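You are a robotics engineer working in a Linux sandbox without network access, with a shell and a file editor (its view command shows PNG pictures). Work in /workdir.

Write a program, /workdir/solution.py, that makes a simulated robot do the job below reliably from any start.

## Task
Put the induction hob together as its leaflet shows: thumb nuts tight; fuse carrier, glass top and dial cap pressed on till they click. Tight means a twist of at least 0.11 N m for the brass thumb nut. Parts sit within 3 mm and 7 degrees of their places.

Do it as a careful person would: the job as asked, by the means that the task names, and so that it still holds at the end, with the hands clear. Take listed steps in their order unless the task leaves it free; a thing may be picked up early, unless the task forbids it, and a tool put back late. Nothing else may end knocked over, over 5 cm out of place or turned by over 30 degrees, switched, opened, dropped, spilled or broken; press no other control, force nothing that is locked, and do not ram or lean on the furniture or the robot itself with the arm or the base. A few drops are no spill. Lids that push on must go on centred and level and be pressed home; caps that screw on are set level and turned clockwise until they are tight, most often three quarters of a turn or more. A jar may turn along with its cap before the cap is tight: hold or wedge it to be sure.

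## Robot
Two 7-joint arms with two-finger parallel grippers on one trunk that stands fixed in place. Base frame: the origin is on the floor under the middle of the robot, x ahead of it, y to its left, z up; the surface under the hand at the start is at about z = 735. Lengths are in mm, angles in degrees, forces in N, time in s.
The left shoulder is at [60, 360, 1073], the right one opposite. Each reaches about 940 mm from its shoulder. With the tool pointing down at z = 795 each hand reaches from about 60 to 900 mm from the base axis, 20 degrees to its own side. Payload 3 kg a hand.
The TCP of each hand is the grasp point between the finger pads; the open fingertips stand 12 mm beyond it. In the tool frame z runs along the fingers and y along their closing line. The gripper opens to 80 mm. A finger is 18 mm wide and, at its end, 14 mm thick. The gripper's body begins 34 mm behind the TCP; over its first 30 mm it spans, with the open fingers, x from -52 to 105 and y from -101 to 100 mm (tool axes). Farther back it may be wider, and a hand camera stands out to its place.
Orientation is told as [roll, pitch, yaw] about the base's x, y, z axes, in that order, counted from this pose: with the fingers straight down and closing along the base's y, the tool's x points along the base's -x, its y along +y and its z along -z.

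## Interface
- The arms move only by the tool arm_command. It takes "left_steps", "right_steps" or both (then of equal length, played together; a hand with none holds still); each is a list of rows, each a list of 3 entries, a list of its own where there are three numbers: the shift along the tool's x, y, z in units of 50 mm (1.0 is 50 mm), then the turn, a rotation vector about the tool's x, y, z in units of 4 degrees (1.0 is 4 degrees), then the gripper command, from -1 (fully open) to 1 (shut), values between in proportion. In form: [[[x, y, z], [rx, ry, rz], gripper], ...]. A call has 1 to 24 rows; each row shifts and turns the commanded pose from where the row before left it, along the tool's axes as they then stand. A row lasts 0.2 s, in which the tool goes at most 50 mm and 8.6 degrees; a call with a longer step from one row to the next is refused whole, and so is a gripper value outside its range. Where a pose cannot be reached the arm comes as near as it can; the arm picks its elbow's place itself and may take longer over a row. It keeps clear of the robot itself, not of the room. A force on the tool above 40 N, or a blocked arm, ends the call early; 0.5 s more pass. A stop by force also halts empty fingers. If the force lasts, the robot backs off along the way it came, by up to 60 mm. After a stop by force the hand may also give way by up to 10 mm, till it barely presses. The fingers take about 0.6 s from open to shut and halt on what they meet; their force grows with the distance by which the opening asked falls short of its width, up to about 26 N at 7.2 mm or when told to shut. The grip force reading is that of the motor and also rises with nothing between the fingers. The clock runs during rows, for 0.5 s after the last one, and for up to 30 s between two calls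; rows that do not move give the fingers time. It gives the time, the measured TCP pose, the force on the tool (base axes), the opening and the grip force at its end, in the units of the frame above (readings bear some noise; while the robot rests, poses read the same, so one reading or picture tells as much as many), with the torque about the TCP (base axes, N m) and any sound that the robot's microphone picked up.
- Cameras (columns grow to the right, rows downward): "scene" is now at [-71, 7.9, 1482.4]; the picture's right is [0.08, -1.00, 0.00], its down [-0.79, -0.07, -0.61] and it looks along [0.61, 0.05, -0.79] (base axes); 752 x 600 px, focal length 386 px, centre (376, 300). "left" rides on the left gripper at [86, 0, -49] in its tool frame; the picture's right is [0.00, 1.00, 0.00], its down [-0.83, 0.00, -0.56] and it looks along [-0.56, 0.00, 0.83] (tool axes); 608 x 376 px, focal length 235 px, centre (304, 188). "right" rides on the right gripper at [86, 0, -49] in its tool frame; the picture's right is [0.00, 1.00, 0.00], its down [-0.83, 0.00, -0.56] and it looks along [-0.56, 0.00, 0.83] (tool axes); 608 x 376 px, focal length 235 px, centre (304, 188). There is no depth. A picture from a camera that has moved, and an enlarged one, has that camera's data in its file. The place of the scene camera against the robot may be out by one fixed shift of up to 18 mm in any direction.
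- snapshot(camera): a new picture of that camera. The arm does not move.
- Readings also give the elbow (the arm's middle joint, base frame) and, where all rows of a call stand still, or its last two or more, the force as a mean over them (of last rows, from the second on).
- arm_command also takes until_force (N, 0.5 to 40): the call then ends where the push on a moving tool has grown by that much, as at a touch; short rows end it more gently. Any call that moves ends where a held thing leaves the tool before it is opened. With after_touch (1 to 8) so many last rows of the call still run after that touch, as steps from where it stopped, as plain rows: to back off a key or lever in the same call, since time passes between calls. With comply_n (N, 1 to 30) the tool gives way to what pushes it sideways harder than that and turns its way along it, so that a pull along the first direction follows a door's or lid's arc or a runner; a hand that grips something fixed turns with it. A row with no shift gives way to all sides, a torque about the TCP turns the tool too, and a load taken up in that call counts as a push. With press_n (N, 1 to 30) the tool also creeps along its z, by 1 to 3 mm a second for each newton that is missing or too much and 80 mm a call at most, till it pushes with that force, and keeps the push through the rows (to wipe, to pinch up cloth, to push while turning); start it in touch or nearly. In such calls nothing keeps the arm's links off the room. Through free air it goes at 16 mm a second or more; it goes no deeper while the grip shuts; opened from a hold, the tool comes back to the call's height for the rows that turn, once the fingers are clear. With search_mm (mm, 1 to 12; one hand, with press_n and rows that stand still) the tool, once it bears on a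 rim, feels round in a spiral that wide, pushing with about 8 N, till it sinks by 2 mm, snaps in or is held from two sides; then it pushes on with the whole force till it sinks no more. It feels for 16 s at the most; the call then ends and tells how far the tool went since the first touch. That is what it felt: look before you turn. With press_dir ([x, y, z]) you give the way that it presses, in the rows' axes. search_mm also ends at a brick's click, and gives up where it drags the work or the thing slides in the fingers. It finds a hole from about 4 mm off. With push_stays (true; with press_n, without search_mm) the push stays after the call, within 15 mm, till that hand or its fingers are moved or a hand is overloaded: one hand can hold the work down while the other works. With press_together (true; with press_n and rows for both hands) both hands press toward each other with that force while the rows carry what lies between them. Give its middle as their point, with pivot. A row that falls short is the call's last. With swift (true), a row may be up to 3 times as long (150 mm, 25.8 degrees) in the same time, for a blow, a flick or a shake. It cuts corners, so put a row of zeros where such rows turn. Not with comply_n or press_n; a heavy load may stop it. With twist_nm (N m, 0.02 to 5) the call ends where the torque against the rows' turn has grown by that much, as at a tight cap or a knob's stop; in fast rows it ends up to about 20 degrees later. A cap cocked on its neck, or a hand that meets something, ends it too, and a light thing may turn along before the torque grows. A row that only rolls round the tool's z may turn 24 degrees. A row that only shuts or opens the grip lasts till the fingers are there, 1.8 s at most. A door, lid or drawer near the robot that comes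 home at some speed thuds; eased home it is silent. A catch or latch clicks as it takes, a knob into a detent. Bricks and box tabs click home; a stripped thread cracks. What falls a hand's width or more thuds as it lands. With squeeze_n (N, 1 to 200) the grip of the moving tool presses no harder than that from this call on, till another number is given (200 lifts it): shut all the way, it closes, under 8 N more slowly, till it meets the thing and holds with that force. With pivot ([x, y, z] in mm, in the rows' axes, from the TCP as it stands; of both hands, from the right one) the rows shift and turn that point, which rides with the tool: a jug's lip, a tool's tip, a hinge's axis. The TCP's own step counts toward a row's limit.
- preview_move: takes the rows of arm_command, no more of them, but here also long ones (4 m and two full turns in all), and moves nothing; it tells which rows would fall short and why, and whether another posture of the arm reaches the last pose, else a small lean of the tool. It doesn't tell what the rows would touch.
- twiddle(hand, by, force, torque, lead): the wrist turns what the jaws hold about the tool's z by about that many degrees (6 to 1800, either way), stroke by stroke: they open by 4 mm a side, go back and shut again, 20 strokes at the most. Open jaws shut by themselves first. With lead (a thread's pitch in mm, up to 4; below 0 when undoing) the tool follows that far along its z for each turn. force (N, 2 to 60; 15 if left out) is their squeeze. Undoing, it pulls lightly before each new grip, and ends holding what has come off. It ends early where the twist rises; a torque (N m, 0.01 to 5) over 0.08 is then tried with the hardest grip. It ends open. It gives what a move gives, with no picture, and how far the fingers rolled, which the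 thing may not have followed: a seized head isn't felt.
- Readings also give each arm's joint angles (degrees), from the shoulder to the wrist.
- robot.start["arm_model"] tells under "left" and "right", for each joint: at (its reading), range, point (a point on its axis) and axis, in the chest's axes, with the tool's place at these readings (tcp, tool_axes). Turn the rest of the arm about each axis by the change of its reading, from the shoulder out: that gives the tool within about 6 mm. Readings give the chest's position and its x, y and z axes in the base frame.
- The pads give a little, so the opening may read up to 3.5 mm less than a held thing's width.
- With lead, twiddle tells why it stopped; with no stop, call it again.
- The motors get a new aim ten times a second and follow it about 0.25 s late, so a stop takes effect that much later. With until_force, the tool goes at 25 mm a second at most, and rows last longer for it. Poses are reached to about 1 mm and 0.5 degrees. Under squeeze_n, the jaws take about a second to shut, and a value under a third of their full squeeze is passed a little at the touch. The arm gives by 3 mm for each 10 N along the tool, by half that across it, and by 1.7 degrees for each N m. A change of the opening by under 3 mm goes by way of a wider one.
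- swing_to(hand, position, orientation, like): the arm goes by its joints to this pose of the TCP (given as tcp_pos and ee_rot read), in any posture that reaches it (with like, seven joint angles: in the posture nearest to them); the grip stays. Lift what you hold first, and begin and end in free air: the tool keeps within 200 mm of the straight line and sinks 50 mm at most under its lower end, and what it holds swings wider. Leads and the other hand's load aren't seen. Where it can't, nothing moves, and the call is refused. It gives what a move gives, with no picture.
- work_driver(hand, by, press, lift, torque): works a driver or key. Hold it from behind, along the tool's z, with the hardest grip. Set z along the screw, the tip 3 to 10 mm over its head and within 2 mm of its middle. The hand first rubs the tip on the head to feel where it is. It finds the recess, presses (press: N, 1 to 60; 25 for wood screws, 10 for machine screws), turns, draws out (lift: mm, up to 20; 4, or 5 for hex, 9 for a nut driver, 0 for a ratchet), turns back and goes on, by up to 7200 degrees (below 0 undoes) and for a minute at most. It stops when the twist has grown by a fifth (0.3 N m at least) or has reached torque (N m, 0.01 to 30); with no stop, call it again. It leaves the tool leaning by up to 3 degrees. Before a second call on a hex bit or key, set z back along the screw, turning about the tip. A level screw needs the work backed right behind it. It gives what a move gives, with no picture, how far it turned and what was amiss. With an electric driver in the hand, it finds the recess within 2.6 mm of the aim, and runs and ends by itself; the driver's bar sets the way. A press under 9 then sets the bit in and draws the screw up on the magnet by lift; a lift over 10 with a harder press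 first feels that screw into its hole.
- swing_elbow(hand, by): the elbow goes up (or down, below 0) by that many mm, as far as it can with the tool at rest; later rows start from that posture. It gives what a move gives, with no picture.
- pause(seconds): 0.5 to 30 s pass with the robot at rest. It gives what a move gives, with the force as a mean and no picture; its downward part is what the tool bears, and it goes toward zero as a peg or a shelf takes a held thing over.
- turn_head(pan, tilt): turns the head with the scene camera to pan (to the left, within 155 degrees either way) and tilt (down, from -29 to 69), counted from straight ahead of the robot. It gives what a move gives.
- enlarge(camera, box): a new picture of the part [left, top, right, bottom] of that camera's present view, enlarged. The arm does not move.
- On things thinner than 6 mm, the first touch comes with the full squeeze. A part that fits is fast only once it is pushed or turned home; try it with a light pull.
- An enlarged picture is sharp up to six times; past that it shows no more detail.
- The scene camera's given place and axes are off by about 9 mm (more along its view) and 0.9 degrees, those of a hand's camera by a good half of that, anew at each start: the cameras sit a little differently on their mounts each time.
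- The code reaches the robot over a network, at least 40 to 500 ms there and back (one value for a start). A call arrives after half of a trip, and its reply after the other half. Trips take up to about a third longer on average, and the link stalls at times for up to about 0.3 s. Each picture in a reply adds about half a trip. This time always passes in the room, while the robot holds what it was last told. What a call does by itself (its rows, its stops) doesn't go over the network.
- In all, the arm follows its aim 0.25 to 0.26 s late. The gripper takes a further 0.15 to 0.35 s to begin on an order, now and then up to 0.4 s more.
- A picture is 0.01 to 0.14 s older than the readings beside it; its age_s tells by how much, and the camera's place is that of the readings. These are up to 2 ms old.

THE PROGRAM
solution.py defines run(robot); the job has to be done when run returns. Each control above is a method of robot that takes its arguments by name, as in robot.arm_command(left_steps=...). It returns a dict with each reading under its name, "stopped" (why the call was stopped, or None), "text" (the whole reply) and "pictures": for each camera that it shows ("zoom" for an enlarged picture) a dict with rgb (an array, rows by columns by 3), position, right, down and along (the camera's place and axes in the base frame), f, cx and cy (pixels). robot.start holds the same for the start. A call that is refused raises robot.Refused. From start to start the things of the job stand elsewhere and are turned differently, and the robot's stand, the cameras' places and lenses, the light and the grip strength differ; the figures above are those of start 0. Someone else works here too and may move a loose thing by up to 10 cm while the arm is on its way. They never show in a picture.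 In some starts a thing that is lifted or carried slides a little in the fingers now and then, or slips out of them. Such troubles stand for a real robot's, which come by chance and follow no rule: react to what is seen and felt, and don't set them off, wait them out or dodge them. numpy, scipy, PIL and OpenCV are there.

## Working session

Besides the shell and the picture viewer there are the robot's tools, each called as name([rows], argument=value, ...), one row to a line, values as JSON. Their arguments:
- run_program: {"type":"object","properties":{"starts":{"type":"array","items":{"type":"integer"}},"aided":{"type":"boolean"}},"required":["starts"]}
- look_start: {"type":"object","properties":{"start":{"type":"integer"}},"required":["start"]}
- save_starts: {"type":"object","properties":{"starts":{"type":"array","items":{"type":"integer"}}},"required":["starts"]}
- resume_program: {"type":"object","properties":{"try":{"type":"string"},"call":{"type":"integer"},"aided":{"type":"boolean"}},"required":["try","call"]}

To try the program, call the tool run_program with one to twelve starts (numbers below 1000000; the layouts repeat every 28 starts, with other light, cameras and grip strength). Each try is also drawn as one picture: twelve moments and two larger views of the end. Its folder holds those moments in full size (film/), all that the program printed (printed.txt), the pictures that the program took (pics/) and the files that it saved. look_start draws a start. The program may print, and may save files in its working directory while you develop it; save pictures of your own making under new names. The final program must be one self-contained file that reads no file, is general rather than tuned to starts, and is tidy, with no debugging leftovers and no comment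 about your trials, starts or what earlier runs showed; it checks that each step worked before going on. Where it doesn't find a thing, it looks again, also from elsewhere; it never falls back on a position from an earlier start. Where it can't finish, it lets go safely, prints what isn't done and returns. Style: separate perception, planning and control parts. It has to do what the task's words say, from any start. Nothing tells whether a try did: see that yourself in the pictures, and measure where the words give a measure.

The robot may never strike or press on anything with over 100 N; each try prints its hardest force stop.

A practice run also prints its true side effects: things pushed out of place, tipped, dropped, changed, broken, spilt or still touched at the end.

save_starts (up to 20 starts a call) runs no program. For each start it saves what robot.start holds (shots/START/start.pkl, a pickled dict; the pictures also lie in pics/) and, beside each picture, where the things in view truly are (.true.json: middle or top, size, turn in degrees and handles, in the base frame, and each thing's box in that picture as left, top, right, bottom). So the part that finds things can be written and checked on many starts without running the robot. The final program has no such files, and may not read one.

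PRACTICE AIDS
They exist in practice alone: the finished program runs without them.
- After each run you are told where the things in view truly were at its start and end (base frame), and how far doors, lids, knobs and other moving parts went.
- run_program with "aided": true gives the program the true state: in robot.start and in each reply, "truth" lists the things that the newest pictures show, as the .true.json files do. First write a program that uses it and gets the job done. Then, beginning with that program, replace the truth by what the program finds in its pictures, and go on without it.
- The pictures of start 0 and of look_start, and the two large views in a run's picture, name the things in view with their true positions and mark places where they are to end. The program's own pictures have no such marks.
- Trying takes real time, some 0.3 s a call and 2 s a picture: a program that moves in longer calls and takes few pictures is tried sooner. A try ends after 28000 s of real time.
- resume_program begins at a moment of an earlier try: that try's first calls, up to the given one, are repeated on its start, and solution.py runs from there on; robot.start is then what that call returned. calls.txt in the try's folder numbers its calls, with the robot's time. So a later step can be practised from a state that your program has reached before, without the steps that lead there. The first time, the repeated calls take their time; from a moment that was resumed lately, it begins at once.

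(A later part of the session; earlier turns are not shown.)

```bash
cd /workdir && cat src/e_scene.py src/f_reach.py src/g_relief.py src/h_plan.py
```

```text
class Scene:
    """What is known of the table and the things on it."""

    def __init__(self, table):
        self.table, self.bodies = table, []
        self.parents = {}  # for each part that has been put on: the thing that it rides on

    def first(self, kind):
        return next((body for body in self.bodies if body.kind == kind), None)

    def loose(self, *kinds):
        """The parts that have not been put on yet; of all kinds if none is given."""
        kinds = kinds or [seat.kind for seat in LEAFLET if seat.kind != "glass"]
        return [body for body in self.bodies if body.kind in kinds and body not in self.parents]

    def missing(self):
        """The kinds of the parts that have not been found."""
        kinds = ["base"] + [seat.kind for seat in LEAFLET]
        for body in self.bodies:
            if body.kind in kinds:
                kinds.remove(body.kind)
        return kinds

    def family(self, body):
        """A body and all that rides on it."""
        children = [child for child, parent in self.parents.items() if parent is body]
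        return [body] + [member for child in children for member in self.family(child)]

    def without(self, *bodies):
        gone = [member for body in bodies for member in self.family(body)]
        return [body for body in self.bodies if body not in gone]

    def move(self, body, pose):
        change = pose @ inverse(body.pose)
        for member in self.family(body):
            member.pose = change @ member.pose

    def floor(self, point):
        """The height at which a thing would stand at this point; pegs sink into the rack."""
        heights = [self.table.z]
        for kind, height in (("rack", 3), ("glass", 30.5), ("base", 7)) if point is not None else ():
            body = self.first(kind)
            if body and np.all(np.abs(apply(inverse(body.pose), point)[:2]) < body.shape.high[:2]):
                heights.append(body.pose[2, 3] + height)
        return max(heights)

    def belief(self, body, shift=20.0, turned=20.0):
        """How far a thing at rest may be from where it is thought to be."""
        tippy = len(attitudes(body.kind)) > 1 or tilt_of(body.pose) > 1
        height = 3.0 if tippy or body.pose[2, 3] > self.table.z + 1 else 0.3
        return Belief((shift, shift, height, *[4.0 if tippy else 0.1] * 2, turned))

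    def trial(self, body, pose, pictures, belief, reaches=(3, 1.5, 0.7, 0.4)):
        """Fits a body, starting from a pose: the share of its edges that are borne out, and the pose found."""
        trial = Body(body.kind, pose)
        result = fit({trial: belief}, pictures, [other for other in self.bodies if other is not body], reaches)[trial]
        return result.borne if result.seen > 0.04 else 0.0, trial.pose

    def refit(self, body, pictures, belief, reaches=(3, 1.5, 0.7, 0.4), least=0.42, starts=()):
        """Fits a body anew, also from other starts; it and its riders take the best pose if that is borne out."""
        borne, pose = self.trial(body, body.pose, pictures, belief, reaches)
        for start in starts:
            other = self.trial(body, start, pictures, belief, reaches)
            borne, pose = other if other[0] > borne + 0.02 else (borne, pose)
        if borne > least:
            self.move(body, pose)
        return borne > least

# ======================================================================================
# Planning: what the arms reach and what the hands would touch
# ======================================================================================

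CAMERA_IN_TOOL = pose_of((85.8, 0, -48.7), turn("y", -34.2) @ turn("z", 90))


@dataclass
class Posture:
    """An arm's joint angles for one pose of its tool, and how far they are from being strained."""
    joints: np.ndarray
    elbow: np.ndarray
    wrist: np.ndarray
    slack: float
    strain: float


class Reach:
    """Inverse kinematics of one arm, for postures with the elbow up."""
    UPPER, FORE, OFFSET, WRIST_SIDE, WRIST_BACK = 316.0, 384.0, 82.5, 88.0, 207.0

    def __init__(self, side, model, chest):
        self.sign = 1 if side == "right" else -1
        self.shoulder = np.add(chest, model["point"][0])
        self.limits = np.array(model["range"], float)
        self.barred = []  # poses that the arm has turned out not to reach

    def span(self, point):
        return float(np.linalg.norm((np.asarray(point) - self.shoulder)[:2]))

    def polar(self, tool, joints):
        """A pose as span, bearing, height, lean and twist: the terms in which the arm moves smoothly."""
        outward = bearing(tool[:3, 3] - self.shoulder)
        lean = lean_of(tool)
        about = outward - self.sign * joints[6]
        twist = about + wrap(yaw_of(lean.T @ tool[:3, :3] @ TOOL_DOWN) - about)
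        tip = turn("z", -outward) @ to_rotvec(lean)
        return np.array([self.span(tool[:3, 3]), outward, tool[2, 3], tip[0], tip[1], twist])

    def from_polar(self, polar):
        span, outward, z, *tip, twist = polar
        lean = from_rotvec(turn("z", outward) @ [*tip, 0])
        return pose_of((*(self.shoulder + span * heading(outward))[:2], z), lean @ turn("z", twist) @ TOOL_DOWN)

    def arc(self, start, start_joints, goal, goal_joints, level=False):
        """Poses round the shoulder, turning the way that the last joint allows; if level, a load does not tip."""
        a, b = self.polar(start, start_joints), self.polar(goal, goal_joints)
        count = int(max(distance(start, goal) / 42, (abs(b[5] - a[5]) + np.degrees(np.linalg.norm((b - a)[3:5]))) / 8))
        shares = np.linspace(0, 1, count + 2)[1:]
        poses = [self.from_polar(a + share * (b - a)) for share in shares]
        if level:
            twist = b[5] - a[5] + wrap(yaw_of(goal[:3, :3] @ start[:3, :3].T) - b[5] + a[5])
            poses = [pose_of(pose[:3, 3], turn("z", share * twist) @ start[:3, :3]) for pose, share in zip(poses, shares)]
        return poses

    def solve(self, tool):
        """The least strained posture that reaches the pose, or None."""
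        def dot(a, b):
            return (a * b).sum(-1)

        def swept(a, b, axis):
            return np.degrees(np.arctan2(dot(np.cross(a, b), axis), dot(a, b)))

        x, y, z = tool[:3, :3].T
        outward = tool[:3, 3] - self.shoulder
        roll = np.degrees(np.arctan2(outward @ y, -outward @ x)) + np.tile(np.arange(-120, 121, 6.0), 2)
        side = -np.outer(np.cos(np.radians(roll)), x) + np.outer(np.sin(np.radians(roll)), y)
        wrist = tool[:3, 3] - self.WRIST_BACK * z - self.WRIST_SIDE * side
        length = np.linalg.norm(self.shoulder - wrist, axis=1)
        home = (self.shoulder - wrist) / length[:, None]
        upper, fore = np.hypot(self.UPPER, self.OFFSET), np.hypot(self.FORE, self.OFFSET)
        kink_upper, kink_fore = np.arctan2(self.OFFSET, self.UPPER), np.arctan2(self.OFFSET, self.FORE)
        at_wrist = np.arccos(np.clip((length ** 2 + fore ** 2 - upper ** 2) / (2 * length * fore), -1, 1))
        at_elbow = np.arccos(np.clip((upper ** 2 + fore ** 2 - length ** 2) / (2 * upper * fore), -1, 1))
        share = np.cos(at_wrist + kink_fore) / np.maximum(np.hypot(dot(home, side), home @ z), 1e-6)
        branch = np.repeat([1, -1], len(roll) // 2)
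        bend = np.arctan2(-home @ z, -dot(home, side)) + branch * np.arccos(np.clip(share, -1, 1))
        back = -np.cos(bend)[:, None] * side - np.sin(bend)[:, None] * z
        hinge = unit(np.cross(home, back))
        elbow = wrist + fore * (np.cos(at_wrist)[:, None] * home + np.sin(at_wrist)[:, None] * np.cross(hinge, home))
        chord = unit(elbow - self.shoulder)
        arm = np.cos(kink_upper) * chord - np.sin(kink_upper) * np.cross(hinge, chord)
        ahead = np.where(dot(arm[:, :2], -home[:, :2]) >= 0, 1.0, -1.0)
        pan = np.arctan2(ahead * arm[:, 1], ahead * arm[:, 0])
        pitch_axis = np.stack([-np.sin(pan), np.cos(pan), 0 * pan], 1)
        joints = np.stack([
            self.sign * np.degrees(pan), ahead * np.degrees(np.arccos(arm[:, 2])),
            self.sign * swept(pitch_axis, hinge, arm), np.degrees(np.pi - at_elbow + kink_upper + kink_fore),
            self.sign * swept(hinge, np.cross(side, z), -back), wrap(90 - np.degrees(bend) - 70) + 70,
            wrap(self.sign * roll - self.limits[6].mean()) + self.limits[6].mean()], 1)
        slack = np.minimum(joints - self.limits[:, 0], self.limits[:, 1] - joints).min(1)
        slack = np.minimum(slack, upper + fore - length)
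        lifted = unit(elbow - wrist - dot(elbow - wrist, home)[:, None] * home)[:, 2]
        level = np.linalg.norm(home[:, :2], axis=1)
        swivel = np.degrees(np.arccos(np.clip(lifted / np.maximum(level, 0.3), -1, 1)))
        good = (np.abs(share) <= 1) & (slack > 0) & (swivel < 55) & (np.abs(joints[:, 4]) < 100)
        if not good.any():
            return None
        strain = np.where(good, swivel / 60 + np.abs(joints[:, 4]) / 200 + 3 * np.exp(-slack / 8), np.inf)
        best = strain.argmin()
        return Posture(joints[best], elbow[best], wrist[best], float(slack[best]), float(strain[best]))


def lean_of(tool):
    """The least rotation that takes a tool pointing straight down to this tool's direction."""
    axis = np.cross(-UP, tool[:3, 2])
    return from_rotvec(unit(axis) * np.arctan2(np.linalg.norm(axis), -tool[2, 2]))



class Relief:
    """A height map of the table and all that stands on it, with copies grown by the safety margins.

    What lies round the table is not known: the hands stay high there, and never pass its far edge.
    Cover is the height up to which things not yet seen may stand on it.
    """
    MARGINS = (1, 3, 6, 14)
    OVERHANG = 160

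    def __init__(self, table, bodies, cover=0.0):
        self.table, self.bodies = table, list(bodies)
        half = table.half + self.OVERHANG + 20
        self.to_cells = pose_of((*half, 0)) @ inverse(table.pose)
        self.tenths = np.full(np.int32(2 * half), 20000, np.int16)
        self._fill(table.outline(200, far=-5), table.z + max(cover, 110))
        self._fill(table.outline(self.OVERHANG, far=-5), table.z + cover)
        for top, points in sorted((prism for body in bodies for prism in self._prisms(body)), key=lambda p: p[0]):
            self._fill(points, top)
        self._grown = {0: self.tenths}

    @staticmethod
    def _prisms(body):
        for solid in body.shape.bulk:
            corners = apply(body.pose, solid.corners)
            if np.ptp(corners[:, 2]) < 60 or solid.round:
                yield corners[:, 2].max(), corners
            else:
                points = body.cloud
                yield from ((z + 8, points[points[:, 2] > z - 8]) for z in np.arange(corners[:, 2].min(), corners[:, 2].max(), 8))

    def _fill(self, points, top):
        fill(self.tenths, apply(self.to_cells, points)[:, 1::-1], round(10 * (top - self.table.z)))

    def height(self, points, margin):
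        if margin not in self._grown:
            kernel = cv2.getStructuringElement(cv2.MORPH_ELLIPSE if margin < 8 else cv2.MORPH_RECT, (2 * margin + 1,) * 2)
            self._grown[margin] = cv2.dilate(self.tenths, kernel)
        cells = np.clip(np.round(apply(self.to_cells, points)[..., :2]).astype(int), 0, np.subtract(self.tenths.shape, 1))
        return self.table.z + self._grown[margin][cells[..., 0], cells[..., 1]] / 10

    def headroom(self, points, margin):
        return float((points[:, 2] - self.height(points, margin)).min())

    def room(self, points, below=0.5):
        """The widest margin that the points keep to all sides; 0 where they would touch."""
        kept = 0
        for margin in self.MARGINS:
            if self.headroom(points, margin) < below:
                break
            kept = margin
        return kept


def arm_points(tool, posture):
    """Points on the underside of the wrist and the forearm."""
    flange = apply(tool, (0, 0, -150))
    centres = np.vstack([flange, np.linspace(apply(tool, (0, 0, -207)), posture.wrist, 2),
                         np.linspace(posture.wrist, posture.elbow, 6)[1:]])
    ball = np.array([heading(a) * np.cos(dip) - np.sin(dip) * UP for a in range(0, 360, 30) for dip in (0, 0.8)] + [-UP])
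    return (centres[:, None] + 62 * ball).reshape(-1, 3)


@dataclass
class Stance:
    """A hand at a pose that it reaches without touching anything, and what that costs in risk."""
    tool: np.ndarray
    posture: Posture
    cost: float


def stance(reach, tool, opening, relief):
    """Judges a pose of a hand; None where it is not possible."""
    if reach.span(tool[:3, 3]) > 915 or any(distance(tool, bar) < 50 and angle_between(tool, bar) < 25 for bar in reach.barred):
        return None
    room = relief.room(apply(tool, hand_points(round(opening))))
    posture = reach.solve(tool) if room else None
    if posture is None or posture.slack < 2 or relief.headroom(arm_points(tool, posture), 14) < 0:
        return None
    return Stance(tool, posture, posture.strain + 2.0 / room)


def arms_apart(one, other):
    lines = [np.vstack([np.linspace(s.tool[:3, 3], s.posture.wrist, 4), np.linspace(s.posture.wrist, s.posture.elbow, 6)])
             for s in (one, other)]
    return np.linalg.norm(lines[0][:, None] - lines[1], axis=-1).min() > 190


CRADLE_OPENING = 50


def cradle(corner, rotation, height):
    """The tool's pose, in the glass's frame, at which its open pads straddle a corner down to that height."""
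    half = SHAPES["glass"].high
    pads = sorted((np.array(list(itertools.product((-9, 9), (side * CRADLE_OPENING / 2,), (-6.5, 11.5)))) @ rotation.T
                   for side in (1, -1)), key=lambda pad: -corner[0] * pad[:, 0].mean())
    x, y = (corner[k] * (half[k] - (corner[k] * pads[k][:, k]).min()) for k in (0, 1))
    tips = [pads[k][(corner[k] * pads[k][:, k] + 0.01 * pads[k][:, 2]).argmin(), 2] for k in (0, 1)]
    return pose_of((x, y, height - np.mean(tips)), rotation)


def plan_cradles(reaches, poses, relief):
    """The cheapest two grips, at opposite corners, that hold the glass at all the poses: (cost, grips) or None."""
    def options(reach, corner):
        corners = [apply(pose, np.multiply(corner + (0,), SHAPES["glass"].high)) for pose in poses]
        farthest = int(np.argmax([reach.span(point) for point in corners]))
        outward = bearing(corners[farthest] - reach.shoulder) - yaw_of(poses[farthest])
        inward = bearing(corner) + 180
        found = []
        ways = (outward, outward + wrap(inward - outward) / 2)
        for height, camera, lean, towards in itertools.product((10.5, 19), (0, 180), (0, 9, 18, 27), ways):
            cost = lean / 25 + camera / 120 + (height - 10.5) / 10
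            if any(option[0] < cost + 0.4 for option in found):
                continue
            off = np.radians(towards - inward)
            if (lean == 0 and towards != outward) or lean * abs(np.sin(off)) > 15 or lean * np.cos(off) < -7:
                continue
            tipped = turn("z", towards) @ turn("y", -lean) @ turn("z", -towards)
            grip = cradle(corner, tipped @ turn("z", inward + camera) @ TOOL_DOWN, height)
            stances = []
            for pose in poses:
                stances.append(stance(reach, shifted(pose @ grip, -6 * pose[:3, :3] @ heading(inward)), CRADLE_OPENING, relief))
                if stances[-1] is None or reach.solve(pose @ grip) is None:
                    break
            else:
                if np.ptp([s.posture.joints[6] for s in stances]) < 170:
                    found.append((max(s.cost for s in stances) + cost, grip, stances))
        return min(found, key=lambda option: option[0], default=None)

    plans = []
    for corner in itertools.product((1, -1), repeat=2):
        left = options(reaches[0], corner)
        right = left and options(reaches[1], (-corner[0], -corner[1]))
        if right and all(map(arms_apart, left[2], right[2])):
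            plans.append((left[0] + right[0], (left[1], right[1])))
    return min(plans, key=lambda plan: plan[0], default=None)


@dataclass(eq=False)
class Grip:
    """A tool pose in the frame of the thing that it holds.

    A thin thing may be met askew: the fingers turn it into line as they shut.
    """
    tool: np.ndarray
    handle: Handle
    lean: float
    skew: float
    cost: float

    @property
    def entry(self):
        """The tool's pose before the fingers shut."""
        middle = pose_of((self.handle.x, self.handle.y, 0))
        return middle @ flat_pose(0, 0, 0, self.skew) @ inverse(middle) @ self.tool

    def opening(self, margin, skewed=True):
        skew = np.radians(abs(self.skew) * skewed)
        return min(80.0, self.handle.width / np.cos(skew) + 28 * np.tan(skew) + 2 * margin)


PAD = np.array([(x, 0, z) for x in spaced(-9, 9, 1) for z in spaced(-6.5, 11.7, 1)])


@functools.lru_cache(maxsize=None)
def grips_of(kind):
    """All grips on a thing's handles, with the tool leaning about its closing line; the best first."""
    found = []
    for rank, handle in enumerate(HANDLES[kind]):
        bearings = range(0, 360, 30) if handle.closing is None else (handle.closing, handle.closing + 180)
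        skews = (0, 22, -22, 44, -44) if handle.width < 5 and kind != "base" else (0,)
        for closing, lean, skew in itertools.product(bearings, (0, 10, -10, 19, -19, 28, -28, 38, 47), skews):
            rotation = turn("z", closing - 90) @ turn("y", lean) @ TOOL_DOWN
            pad = PAD @ rotation.T
            height = handle.tips - pad[:, 2].min() + 0.5
            middle = pad[pad[:, 2] + height < handle.top].mean(0)
            cost = 0.25 * rank + abs(lean) / (30 if handle.closing is not None else 18) + abs(skew) / 15
            grip = Grip(pose_of((handle.x - middle[0], handle.y - middle[1], height), rotation), handle, lean, skew, cost)
            if SHAPES[kind].gap(apply(grip.entry, hand_points(round(grip.opening(2))))).min() > 0:
                found.append(grip)
    return sorted(found, key=lambda grip: grip.cost)


def holds_of(reaches, kind, lean=90):
    """Each arm with each grip on a thing, the best grips first."""
    return [(reach, grip) for grip in grips_of(kind) if abs(grip.lean) <= lean for reach in reaches]


def taking(reach, grip, pose, relief):
    """The cost of taking a thing, and the opening to come with; None where it is not possible."""
    for margin, cost in ((6, 0), (3, 0.4)):
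        found = stance(reach, pose @ grip.entry, grip.opening(margin), relief)
        if found:
            return found.cost + cost, grip.opening(margin)
    return None


def setting(reach, grip, goals, relief):
    """The cost of setting a thing down at the easiest of the goals, and that goal; None where it is not possible."""
    stances = [(stance(reach, raised(goal, grip.handle.short) @ grip.tool, grip.opening(2, False), relief), goal) for goal in goals]
    return min(((found.cost, goal) for found, goal in stances if found), key=lambda option: option[0], default=None)


def can_take(holds, pose, relief):
    return any(taking(reach, grip, pose, relief) for reach, grip in holds)


@dataclass
class Carry:
    """One hand takes a thing with one grip and sets it down at a goal."""
    reach: Reach
    grip: Grip
    goal: np.ndarray
    cost: float


def plan_carry(holds, pose, goals, relief, later=None):
    """The cheapest carry from a pose (None for a thing in hand) to one of the goals; later is the relief there."""
    best = None
    for reach, grip in holds:
        if best and grip.cost + 0.4 > best.cost:
            break
        taken = (0.0,) if pose is None else taking(reach, grip, pose, relief)
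        there = taken and setting(reach, grip, goals, later or relief)
        if there and (best is None or grip.cost + taken[0] + there[0] < best.cost):
            best = Carry(reach, grip, there[1], grip.cost + taken[0] + there[0])
    return best


def free_poses(shape, relief, yaws, price):
    """Poses on the table at which a shape has room, with unlike ones first by their price and their room."""
    table = relief.table
    spots = table.grid(12, 20)
    clear = cv2.distanceTransform(np.uint8(relief.tenths <= 0), cv2.DIST_L2, 5)
    hull = shape.hull[ConvexHull(shape.hull[:, :2]).vertices] * (1, 1, 0)
    rim = np.linspace(hull, np.roll(hull, 1, 0), 1 + 48 // len(hull), endpoint=False).reshape(-1, 3)
    foot = np.vstack([rim, 0.8 * rim, 0.6 * rim, 0.35 * rim[::2], 0 * rim[:1]])
    rooms = []
    for yaw in yaws:
        points = spots[:, None] + foot @ turn("z", yaw).T
        cells = np.clip(np.round(apply(relief.to_cells, points)[..., :2]).astype(int), 0, np.subtract(clear.shape, 1))
        rooms.append(np.minimum(clear[cells[..., 0], cells[..., 1]], 2 * table.inset(points)).min(1))
    rooms = np.array(rooms)
    costs = np.where(rooms > 8, 30 / np.maximum(rooms, 1) + price(spots), np.inf)
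    given = [[] for _ in yaws]
    for row, column in zip(*np.unravel_index(np.argsort(costs, axis=None), costs.shape)):
        if costs[row, column] == np.inf:
            return
        if all(np.linalg.norm(spots[column] - other) > 35 for other in given[row]):
            given[row].append(spots[column])
            yield flat_pose(*spots[column], yaws[row])


def spans_of(reaches, spots):
    return np.array([np.linalg.norm((spots - reach.shoulder)[:, :2], axis=1) for reach in reaches])


def plan_staging(kind, holds, pose, relief, later, onward):
    """A carry to a free place on the table from where one of the onward holds can take the thing."""
    if pose is not None:
        holds = list(itertools.islice((hold for hold in holds if taking(*hold, pose, relief)), 10))

    def price(spots):
        spans = [spans_of({reach for reach, _ in group}, spots).min(0) for group in (holds, onward)]
        return sum(np.maximum(np.abs(span - 560) - 140, 0) / 60 for span in spans)

    period, carries = SYMMETRY.get(kind, 360), []
    poses = free_poses(SHAPES[kind], later, range(0, 360, 30 if period else 90), price) if holds and onward else ()
    for count, goal in enumerate(itertools.islice(poses, 400)):
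        carry = plan_carry(holds, pose, [goal], relief, later)
        after = carry and plan_carry(onward, goal, [goal], later)
        if after:
            carries.append((carry.cost + after.cost + count / 60, carry))
        if len(carries) > 7:
            break
    return min(carries, key=lambda item: item[0], default=(0, None))[1]


def glass_on_rest(rest, shift, relief):
    """The pose of the glass when it is set down that far along its rest; one end may come to lie on the base."""
    half, bars = SHAPES["glass"].high, SHAPES["rest"].high
    corners = np.array([(1, 1, 0), (1, -1, 0), (-1, -1, 0), (-1, 1, 0)]) * (half - 1)
    rim = np.linspace(corners, np.roll(corners, 1, 0), 200).reshape(-1, 3)
    hinge = rest @ pose_of((-np.sign(shift) * bars[0], 0, bars[2]))
    for tilt in np.arange(0, 6, 0.2):
        pose = hinge @ pose_of(rotation=turn("y", -np.sign(shift) * tilt)) @ inverse(hinge) @ rest @ pose_of((shift, 0, bars[2]))
        if relief.headroom(apply(pose, rim), 0) > -0.8:
            return pose
    return None


def plan_view(reach, point, far, relief, present, facing=None, lowest=0.0):
    """A stance from which the hand's camera, about that far away, has the point in the middle of its view."""
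    outward, options = bearing(point - reach.shoulder), []
    for back, roll, lean in itertools.product((0, 14, 28, 42), range(0, 360, 30), (14, 24, 34)):
        sight = turn("z", outward) @ turn("y", -back)
        rotation = sight @ turn("z", roll) @ turn("y", lean) @ TOOL_DOWN
        tool = pose_of(point + far * sight[:, 2] - rotation @ CAMERA_IN_TOOL[:3, 3], rotation)
        turned = abs(wrap(roll - facing)) / 25 if facing is not None else angle_between(tool, present) / 150
        options.append((back / 12 + (34 - lean) / 40 + turned, raised(tool, max(0.0, lowest - tool[2, 3]))))
    best = None
    for cost, tool in sorted(options, key=lambda option: option[0]):
        if best and cost > best.cost:
            break
        eye = apply(tool, CAMERA_IN_TOOL[:3, 3])
        if relief.headroom(apply(tool, hand_points(80)), 14) < 25:
            continue
        found = stance(reach, tool, 80, relief)
        if found and found.posture.slack > 6:
            found.cost += cost + 3 * any(b.hides(point[None], eye)[0] for b in relief.bodies if b.shape.radius > 150)
            best = found if best is None or found.cost < best.cost else best
    return best


def plan_route(reach, start, joints, goal, points, relief, level=False):
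    """Up, round the shoulder and down again, as low as the points that ride with the tool allow.

    Gives the poses, the posture over the goal, and whether the arm can follow the poses between.
    """
    floors = [relief.headroom(apply(pose, points), 14) for pose in (start, goal)]
    if distance(start, goal) < 60 and angle_between(start, goal) < 20 and min(floors) > 8:
        return [goal], reach.solve(goal), True
    for height in np.arange(min(start[2, 3], goal[2, 3]), relief.table.z + 460, 12):
        first, last = (raised(pose, max(0.0, height - pose[2, 3])) for pose in (start, goal))
        posture = reach.solve(last) if min(relief.headroom(apply(p, points), 14) for p in (first, last)) > 14 else None
        if posture is None:
            continue
        arc = reach.arc(first, joints, last, posture.joints, level)
        if all(relief.headroom(apply(pose, points), 14) > 14 for pose in arc):
            postures = [(pose, reach.solve(pose)) for pose in arc[::2]]
            if all(relief.headroom(arm_points(*pair), 14) > 0 for pair in postures if pair[1]):
                return [first, *arc, goal], posture, all(pair[1] for pair in postures)
    return None
```

```bash
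cd /workdir && cat src/k_hand.py src/l_pair.py src/m_look.py src/n_handle.py
```

```text
# ======================================================================================
# Control: one hand's moves, grips and pictures
# ======================================================================================

class Trouble(Exception):
    """A step did not go as planned."""


class Link:
    """Passes calls to the robot, and keeps its newest readings and the sounds that it heard."""

    def __init__(self, robot):
        self.robot, self.readings, self.sounds = robot, robot.start, []

    def call(self, name, **arguments):
        try:
            reply = getattr(self.robot, name)(**arguments)
        except self.robot.Refused as refusal:
            raise Trouble(f"{name} was refused: {refusal}") from refusal
        if "left_tcp_pos" in reply:
            self.readings = reply
        self.sounds += [line for line in reply["text"].splitlines() if line.startswith("heard")]
        return reply


class Hand:
    def __init__(self, link, side):
        self.link, self.side = link, side
        start = link.robot.start
        self.reach = Reach(side, start["arm_model"][side], start["chest position"])
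        self.mount, self.bias = Mount(), np.zeros(3)
        self.asked = 80.0
        self.load = self.grip = self.hold = None  # the body held, the grip on it, and its pose in the tool's frame

    def reading(self, name):
        return np.array(self.link.readings[f"{self.side}_{name}"], float)

    @property
    def tool(self):
        """The tool's pose, in the same terms as the poses of this hand's camera."""
        rotation = Rotation.from_euler("xyz", self.reading("ee_rot"), degrees=True).as_matrix()
        return pose_of(self.reading("tcp_pos") - self.bias, rotation @ TOOL_DOWN)

    @property
    def opening(self):
        return float(self.reading("gripper_width"))

    @property
    def holding(self):
        return self.load is not None and -4.5 < self.opening - self.grip.handle.width < 3 and self.opening > 0.5

    def row(self, shift=(0, 0, 0), rotvec=(0, 0, 0)):
        return [[float(v) / 50 for v in shift], [float(np.degrees(v)) / 4 for v in rotvec], 1 - self.asked / 40]

    def rows(self, path, step=48.0, count=1):
        """Rows that lead from the present pose through the path; count is the least number for each leg."""
        rows, last = [], self.tool
        for goal in path:
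            pieces = max(distance(last, goal) / step, angle_between(last, goal) / min(8.4, step / 2))
            pieces, start = max(count, int(np.ceil(pieces))), last
            for share in np.arange(1, pieces + 1) / pieces:
                pose = blend(start, goal, share)
                change = inverse(last) @ pose
                rows.append(self.row(change[:3, 3], to_rotvec(change[:3, :3])))
                last = pose
        return rows

    def play(self, rows, **options):
        """Plays the rows, up to the first call that is stopped, and gives the last reply."""
        for first in range(0, len(rows), 24):
            reply = self.link.call("arm_command", **{f"{self.side}_steps": rows[first:first + 24]}, **options)
            if reply["stopped"]:
                break
        return reply

    def move(self, *path, step=48.0, **options):
        return self.play(self.rows(path, step), **options)

    def jaws(self, opening, **options):
        self.asked = float(np.clip(opening, 0, 80))
        return self.play([self.row()], **options)

    def descend(self, goal, fine=0.3):
        """Comes down on the goal in steps, each of which corrects the last, and ends in line with it."""
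        for height in (9, 3, 1.2, 0.5, 0):
            aim = raised(goal, height)
            if self.tool[2, 3] > aim[2, 3] or height == 0:
                here = raised(self.tool, aim[2, 3] - self.tool[2, 3])
                near = distance(here, aim) < 1
                self.move(blend(here, aim, 0.7 if near else 1.0), step=20)
                if height < 2 and np.linalg.norm((self.tool - goal)[:2, 3]) < fine and angle_between(self.tool, goal) < fine:
                    return

    def travel(self, goal, relief, points=None, level=False):
        """Goes to the goal over everything in between; points are those of the load, in the tool's frame."""
        own = [hand_points(round(opening))[::2] for opening in (self.opening, self.asked)]
        points = np.vstack(own if points is None else [*own, points])
        route = plan_route(self.reach, self.tool, self.reading("joint angles"), goal, points, relief, level)
        if route is None:
            raise Trouble(f"the {self.side} hand finds no way to its goal")
        path, posture, smooth = route
        step = 25.0 if level else 48.0
        if smooth:
            reply = self.move(*path[:-1] or path, step=step)
        else:
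            reply = self.move(path[0])
        over = path[max(0, len(path) - 2)]
        if reply["stopped"] and "force" in reply["stopped"]:
            raise Trouble(f"the {self.side} hand met something on its way")
        if distance(self.tool, over) > 12 or angle_between(self.tool, over) > 4:
            self.swing(over, posture, relief)
        if distance(self.tool, goal) > 4 or angle_between(self.tool, goal) > 2:
            self.move(goal, step=step)

    def swing(self, goal, posture, relief):
        """Goes by the joints, high above the table, where rows can't follow."""
        high = relief.table.z + 370
        over = raised(goal, max(0.0, high - goal[2, 3]))
        self.move(raised(self.tool, max(0.0, high - self.tool[2, 3])))
        angles = Rotation.from_matrix(over[:3, :3] @ TOOL_DOWN).as_euler("xyz", degrees=True)
        self.link.call("swing_to", hand=self.side, position=(over[:3, 3] + self.bias).tolist(), orientation=angles.tolist(),
                       like=(self.reach.solve(over) or posture).joints.tolist())

    def picture(self, data):
        picture = Picture(data, self.mount)
        picture.screens = [Body("hand", picture.stated @ inverse(CAMERA_IN_TOOL), hand_shape(round(self.opening)))]
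        return picture

    def snapshot(self):
        picture = self.picture(self.link.call("snapshot", camera=self.side)["pictures"][self.side])
        self.bias = self.bias + 0.6 * (self.tool - picture.screens[0].pose)[:3, 3]
        return picture

    def enlarge(self, whole, points, most=5.0):
        """An enlarged picture of the part of the whole view that holds the points."""
        size = np.array(whole.rgb.shape[1::-1])
        pixels = np.clip(whole.project(points), 0, size)
        extent = np.ceil(size * np.clip(((np.ptp(pixels, axis=0) + 4) / size).max(), 1 / most, 1))
        corner = np.clip(np.round((pixels.min(0) + pixels.max(0) - extent) / 2), 0, size - extent)
        box_ = [int(v) for v in (*corner, *(corner + extent))]
        return self.picture(self.link.call("enlarge", camera=self.side, box=box_)["pictures"]["zoom"])

    def pictures(self, points, margin=8.0):
        """The whole view and, if the points take up little of it, an enlarged picture of them."""
        whole = self.snapshot()
        points = np.vstack([points + margin * heading(angle) for angle in range(0, 360, 90)])
        extent = np.ptp(np.clip(whole.project(points), 0, whole.rgb.shape[1::-1]), axis=0)
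        small = 0 < (extent / whole.rgb.shape[1::-1]).max() < 0.7
        return [whole, self.enlarge(whole, points)] if small else [whole]


class Pair:
    """Both hands, carrying the glass between them."""
    SQUEEZE = 22.0
    GIVE = 0.15

    def __init__(self, hands):
        self.hands, self.link = hands, hands[0].link
        self.grips = None

    @property
    def line(self):
        left, right = self.hands
        return unit((right.tool[:3, 3] - left.tool[:3, 3]) * (1, 1, 0))

    @property
    def squeeze(self):
        left, right = self.hands
        return float((right.reading("force") - left.reading("force")) @ self.line / 2)

    @property
    def lift(self):
        """The upward force on both hands together; below zero while they bear a weight."""
        return float(sum(hand.reading("force")[2] for hand in self.hands))

    def move(self, goals, step=25.0, count=1, **options):
        count = max(count, *(len(hand.rows([goal], step)) for hand, goal in zip(self.hands, goals)))
        rows = {f"{hand.side}_steps": hand.rows([goal], step, count) for hand, goal in zip(self.hands, goals)}
        return self.link.call("arm_command", **rows, **options)

    def spread(self, tools, by):
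        line = unit((tools[1][:3, 3] - tools[0][:3, 3]) * (1, 1, 0))
        return shifted(tools[0], -by * line), shifted(tools[1], by * line)

    def take(self, pose, grips, height):
        """Straddles two corners of the glass and presses them toward each other."""
        wide = self.spread([pose @ grip for grip in grips], 6)
        for hand, tool in zip(self.hands, wide):
            hand.asked = CRADLE_OPENING
            hand.travel(raised(tool, 60), height)
        self.move([raised(tool, 32) for tool in wide])
        self.move(wide, step=10)
        self.move([hand.tool for hand in self.hands], count=9, press_n=self.SQUEEZE, press_together=True)
        if self.squeeze < self.SQUEEZE / 2:
            raise Trouble("the hands did not close on the glass")
        self.grips = [inverse(pose) @ hand.tool for hand in self.hands]

    def carry(self, pose, step=20.0, **options):
        """One leg of a carry; the gap between the hands is trimmed to keep the squeeze."""
        goals = [pose @ grip for grip in self.grips]
        gap = distance(*(hand.tool for hand in self.hands)) + 2 * self.GIVE * (self.squeeze - self.SQUEEZE)
        reply = self.move(self.spread(goals, (gap - distance(*goals)) / 2), step, **options)
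        if self.squeeze < 5:
            raise Trouble("the glass left the hands")
        return reply

    def release(self):
        self.move(self.spread([hand.tool for hand in self.hands], 10), step=4)
        self.move([raised(hand.tool, 70) for hand in self.hands])


# ======================================================================================
# Control: looking with the hands' cameras
# ======================================================================================

class Crew:
    """The two hands and what they know. One hand works at a time, while the other waits aside."""
    TABLE_HEIGHT, TALLEST = 735.0, 280.0

    def __init__(self, robot):
        self.link = Link(robot)
        self.hands = [Hand(self.link, side) for side in ("left", "right")]
        self.reaches = [hand.reach for hand in self.hands]
        self.scene, self.surveyed = None, False
        self._relief = None, None

    def relief(self, *without):
        bodies = self.scene.without(*without, *(hand.load for hand in self.hands if hand.load))
        state = [self.surveyed, *(np.round(body.pose[:3] * (100, 100, 100, 2)).tobytes() for body in bodies)]
        if state != self._relief[0]:
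            self._relief = state, Relief(self.scene.table, bodies, 0 if self.surveyed else self.TALLEST)
        return self._relief[1]

    def park(self, hand):
        sign = hand.reach.sign
        aside = pose_of((350, -450 * sign, self.TABLE_HEIGHT + 390), turn("z", 90 * sign) @ TOOL_DOWN)
        if distance(hand.tool, aside) > 30:
            hand.asked = 80.0
            hand.travel(aside, self.relief())

    def use(self, reach):
        """The hand of that arm, once the other one is out of its way."""
        for hand in self.hands:
            if hand.reach is not reach:
                self.park(hand)
        return self.hands[self.reaches.index(reach)]

    def view(self, point, far, hands=None, **options):
        """Brings the hand that can do it best to look at a point; None if neither can."""
        plans = [(plan_view(hand.reach, point, far, self.relief(), hand.tool, **options), hand) for hand in hands or self.hands]
        plans = [(plan.cost + hand.reach.span(point) / 400, plan.tool, hand) for plan, hand in plans if plan]
        if not plans:
            return None
        _, tool, hand = min(plans, key=lambda plan: plan[0])
        self.use(hand.reach).asked = 80.0
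        hand.travel(tool, self.relief())
        return hand


class Finder:
    """Looks for the things that are missing or have been moved."""

    def __init__(self, crew):
        self.crew, self.scene = crew, crew.scene

    def overview(self, **options):
        """Pictures of the whole table from high above."""
        crew, points, pictures = self.crew, [], []
        for point in self.scene.table.grid(330):
            reach = min(crew.reaches, key=lambda arm: arm.span(point))
            point = point - max(0.0, reach.span(point) - 800) * unit((point - reach.shoulder) * (1, 1, 0))
            if all(np.linalg.norm(point - other) > 130 for _, other in points):
                points.append((crew.reaches.index(reach), point))
        for side, point in sorted(points, key=lambda item: (item[0], item[1][0])):
            hand = crew.view(point, 400, [crew.hands[side]], **options)
            if hand:
                pictures.append(hand.snapshot())
        return pictures

    def search(self, pictures):
        """Adds the missing parts that the pictures show, with a close look wherever there is doubt."""
        scene = self.scene
        evidences = [Evidence(picture, scene.table) for picture in pictures]
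        merits = recognise(scene.missing(), evidences, scene.bodies, scene.floor, least=0.2)
        scene.bodies += [body for body in merits if merits[body] > 0.55]
        doubtful = [body.centre for body in merits if merits[body] <= 0.55]
        inspected = []
        for spot in (doubtful + odd_spots(evidences, scene.table, scene.bodies))[:16]:
            unexplained = min(body.shape.gap(apply(inverse(body.pose), spot)) for body in scene.bodies) > 5
            if scene.missing() and unexplained and all(np.linalg.norm(spot - other) > 25 for other in inspected):
                inspected.append(spot)
                self.inspect(spot)

    def inspect(self, spot):
        scene = self.scene
        hand = self.crew.view(spot, 190)
        if hand:
            evidence = Evidence(hand.pictures(spot[None], 60)[-1], scene.table)
            scene.bodies += recognise(scene.missing(), [evidence], scene.bodies, scene.floor, least=0.35)


class Survey:
    """Finds the table and everything on it, and calibrates the hands' cameras on the way."""

    def __init__(self, crew):
        self.crew, self.pictures = crew, []

    def run(self):
        crew = self.crew
        crew.scene = scene = Scene(find_table([Picture(crew.link.robot.start["pictures"]["scene"], Mount())], crew.TABLE_HEIGHT))
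        for hand in crew.hands:
            picture = hand.snapshot()
            calibrate_on_fingers(hand.enlarge(picture, picture.screens[0].cloud))
        self.pictures = Finder(crew).overview(lowest=scene.table.z + crew.TALLEST + 45)
        scene.table = find_table(self.pictures, scene.table.z, scene.table)
        evidences = [Evidence(picture, scene.table) for picture in self.pictures]
        for kind, height in (("glass", SHAPES["rest"].high[2]), ("base", 0)):
            found = recognise([kind], evidences, scene.bodies, lambda _: scene.table.z + height, least=0.2)
            if not found:
                raise Trouble(f"the {kind} is not to be seen")
            scene.bodies += found
        for evidence in evidences:
            evidence.explain(scene.bodies)
        leaflet = find_leaflet(evidences, scene.table)
        if leaflet:
            fit({leaflet: LYING}, self.pictures, scene.bodies, (6, 3, 1.5))
            scene.bodies.append(leaflet)
        crew.surveyed = True
        self.calibrate()
        scene.bodies.append(Body("rest", raised(scene.first("glass").pose, -SHAPES["rest"].high[2])))
        scene.bodies += recognise(["coil", "main board", "key board", "rack"], evidences, scene.bodies, scene.floor)
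        Finder(crew).search(self.pictures[:len(evidences)])

    def calibrate(self):
        """Each hand looks at the glass from several sides; that fixes its camera's mount and the table's height."""
        crew, scene = self.crew, self.crew.scene
        glass, base = scene.first("glass"), scene.first("base")
        for hand in crew.hands:
            for facing, far, along in ((90, 290, 0), (0, 200, 60), (-90, 290, -60), (-150, 220, 0)):
                if crew.view(apply(glass.pose, (along, 0, 30)), far, [hand], facing=-hand.reach.sign * facing):
                    self.pictures.append(hand.snapshot())
        fit(dict.fromkeys((glass, base), Belief((20, 20, 3, 0.1, 0.1, 5))), self.pictures, scene.bodies,
            (6, 3, 1.5, 0.8), [hand.mount for hand in crew.hands])
        scene.table.pose[2, 3] = glass.pose[2, 3] - SHAPES["rest"].high[2]


# ======================================================================================
# Control: taking, carrying and seating a part
# ======================================================================================

class Moved(Trouble):
    """A thing is not where it was thought to be."""


class Handler:
    def __init__(self, crew):
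        self.crew, self.scene = crew, crew.scene

    def take(self, body, carry):
        """Looks at a thing from just above, grips it and lifts it a little."""
        crew, scene, grip = self.crew, self.scene, carry.grip
        hand, planned = crew.use(carry.reach), body.pose
        hand.asked = pick_stance(carry.reach, grip, body.pose, crew.relief(body))[1]
        hand.travel(raised(body.pose @ grip.tool, 70), crew.relief())
        if not scene.refit(body, hand.pictures(body.cloud), scene.belief(body), (6, 3, 1.5, 0.7, 0.4)):
            raise Moved(f"the {body.kind} is not where it was")
        if SYMMETRY.get(body.kind) == 0:
            body.pose = pose_of(body.pose[:3, 3], planned[:3, :3])
        if pick_stance(carry.reach, grip, body.pose, crew.relief(body)) is None:
            raise Trouble(f"the {body.kind} can't be gripped as planned")
        goal = body.pose @ grip.tool
        clear = body.shape.high[2] - grip.handle.tips + 3
        hand.move(raised(goal, clear + 6))
        hand.move(raised(goal, clear))
        if hand.move(goal, step=3, until_force=6)["stopped"]:
            raise Trouble(f"the fingers met something beside the {body.kind}")
        hand.load, hand.grip, hand.hold = body, grip, inverse(hand.tool) @ body.pose
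        hand.jaws(0)
        hand.hold[1, 3] = inverse(grip.tool)[1, 3]
        if not hand.holding:
            raise Trouble(f"the fingers missed the {body.kind}")
        hand.move(raised(hand.tool, 14), step=4)
        self.see_load(hand, hand.pictures(apply(hand.tool @ hand.hold, body.shape.hull), 3))

    def see_load(self, hand, pictures):
        """Finds how the load sits in the fingers."""
        body, tool = hand.load, pictures[0].screens[0].pose
        self.scene.move(body, tool @ hand.hold)
        middle = inverse(hand.hold)[:3, 3]
        if not (hand.holding and self.scene.refit(body, pictures, Belief((0.5, 0.5, 0.5, 0.4, 1.0, 1.0), tool[:3, :3]), (2, 1, 0.5, 0.3))):
            raise Trouble(f"the {body.kind} left the fingers")
        hand.hold = inverse(tool) @ body.pose

    def bring(self, hand, pose):
        body = hand.load
        hand.travel(pose @ inverse(hand.hold), self.crew.relief(), apply(hand.hold, body.shape.cloud[::5]), body.kind == "base")

    def let_go(self, hand, height=60):
        body, grip = hand.load, hand.grip
        self.scene.move(body, hand.tool @ hand.hold)
        hand.jaws(grip.opening(2.5))
        hand.load = None
        hand.move(raised(hand.tool, 22), step=6)
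        hand.move(raised(hand.tool, height - 22))

    def set_down(self, body, carry):
        """Carries a thing to a flat place."""
        self.take(body, carry)
        hand = self.crew.use(carry.reach)
        self.bring(hand, raised(carry.goal, 20))
        self.see_load(hand, hand.pictures(apply(hand.tool @ hand.hold, body.shape.hull), 3))
        goal = carry.goal @ inverse(hand.hold)
        hand.descend(raised(goal, 4), 1.0)
        hand.move(raised(goal, -4), step=1, until_force=3)
        self.let_go(hand)
        self.scene.move(body, pose_of((*body.pose[:2, 3], carry.goal[2, 3]), turn("z", yaw_of(body.pose))))
        self.scene.refit(body, hand.pictures(body.cloud), self.scene.belief(body))

    def seat(self, body, seat, carry):
        """Carries a part over its seat, lines it up by sight and lowers it home."""
        scene = self.scene
        parent = scene.first(seat.parent)
        wanted = inverse(parent.pose) @ carry.goal
        self.take(body, carry)
        hand = self.crew.use(carry.reach)
        self.bring(hand, raised(carry.goal, seat.entry + 22))
        for height in (22, 7):
            hand.descend(raised(parent.pose @ wanted, seat.entry + height) @ inverse(hand.hold), 2.0)
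            pictures = hand.pictures(np.vstack([apply(pose, body.shape.hull) for pose in (hand.tool @ hand.hold, parent.pose @ wanted)]), 12)
            self.see_load(hand, pictures)
            self.see_parent(parent, pictures)
            if SYMMETRY.get(body.kind, 360) < 90:
                wanted = pose_of(wanted[:3, 3], turn("z", yaw_of(inverse(parent.pose) @ body.pose)))
        goal = parent.pose @ wanted @ inverse(hand.hold)
        hand.descend(raised(goal, seat.entry + 1.5))
        self.lower(hand, seat, goal)
        self.let_go(hand, 45)
        scene.move(body, parent.pose @ wanted)
        scene.parents[body] = parent
        pictures = hand.pictures(body.cloud, 12)
        self.see_parent(parent, pictures)
        scene.refit(body, pictures, Belief((2, 2, 3, 3, 3, 3)))

    def see_parent(self, parent, pictures):
        base = self.scene.first("base")
        if not self.scene.refit(base, pictures, Belief((5, 5, 1.5, 0.2, 0.2, 3))):
            raise Moved("the base is not where it was")
        if parent is not base:
            self.scene.refit(parent, pictures, Belief((1, 1, 0.5, 0.3, 0.3, 0.7)), (1.5, 0.7, 0.4))

    def lower(self, hand, seat, goal):
        short = hand.grip.handle.short
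        reply = hand.move(raised(goal, seat.entry - 3), step=0.8, until_force=2.5)
        if not reply["stopped"]:
            reply = hand.move(raised(goal, short + 2.5), step=2, until_force=4)
        if not reply["stopped"]:
            hand.move(raised(goal, short or -3), step=1, until_force=4)
```

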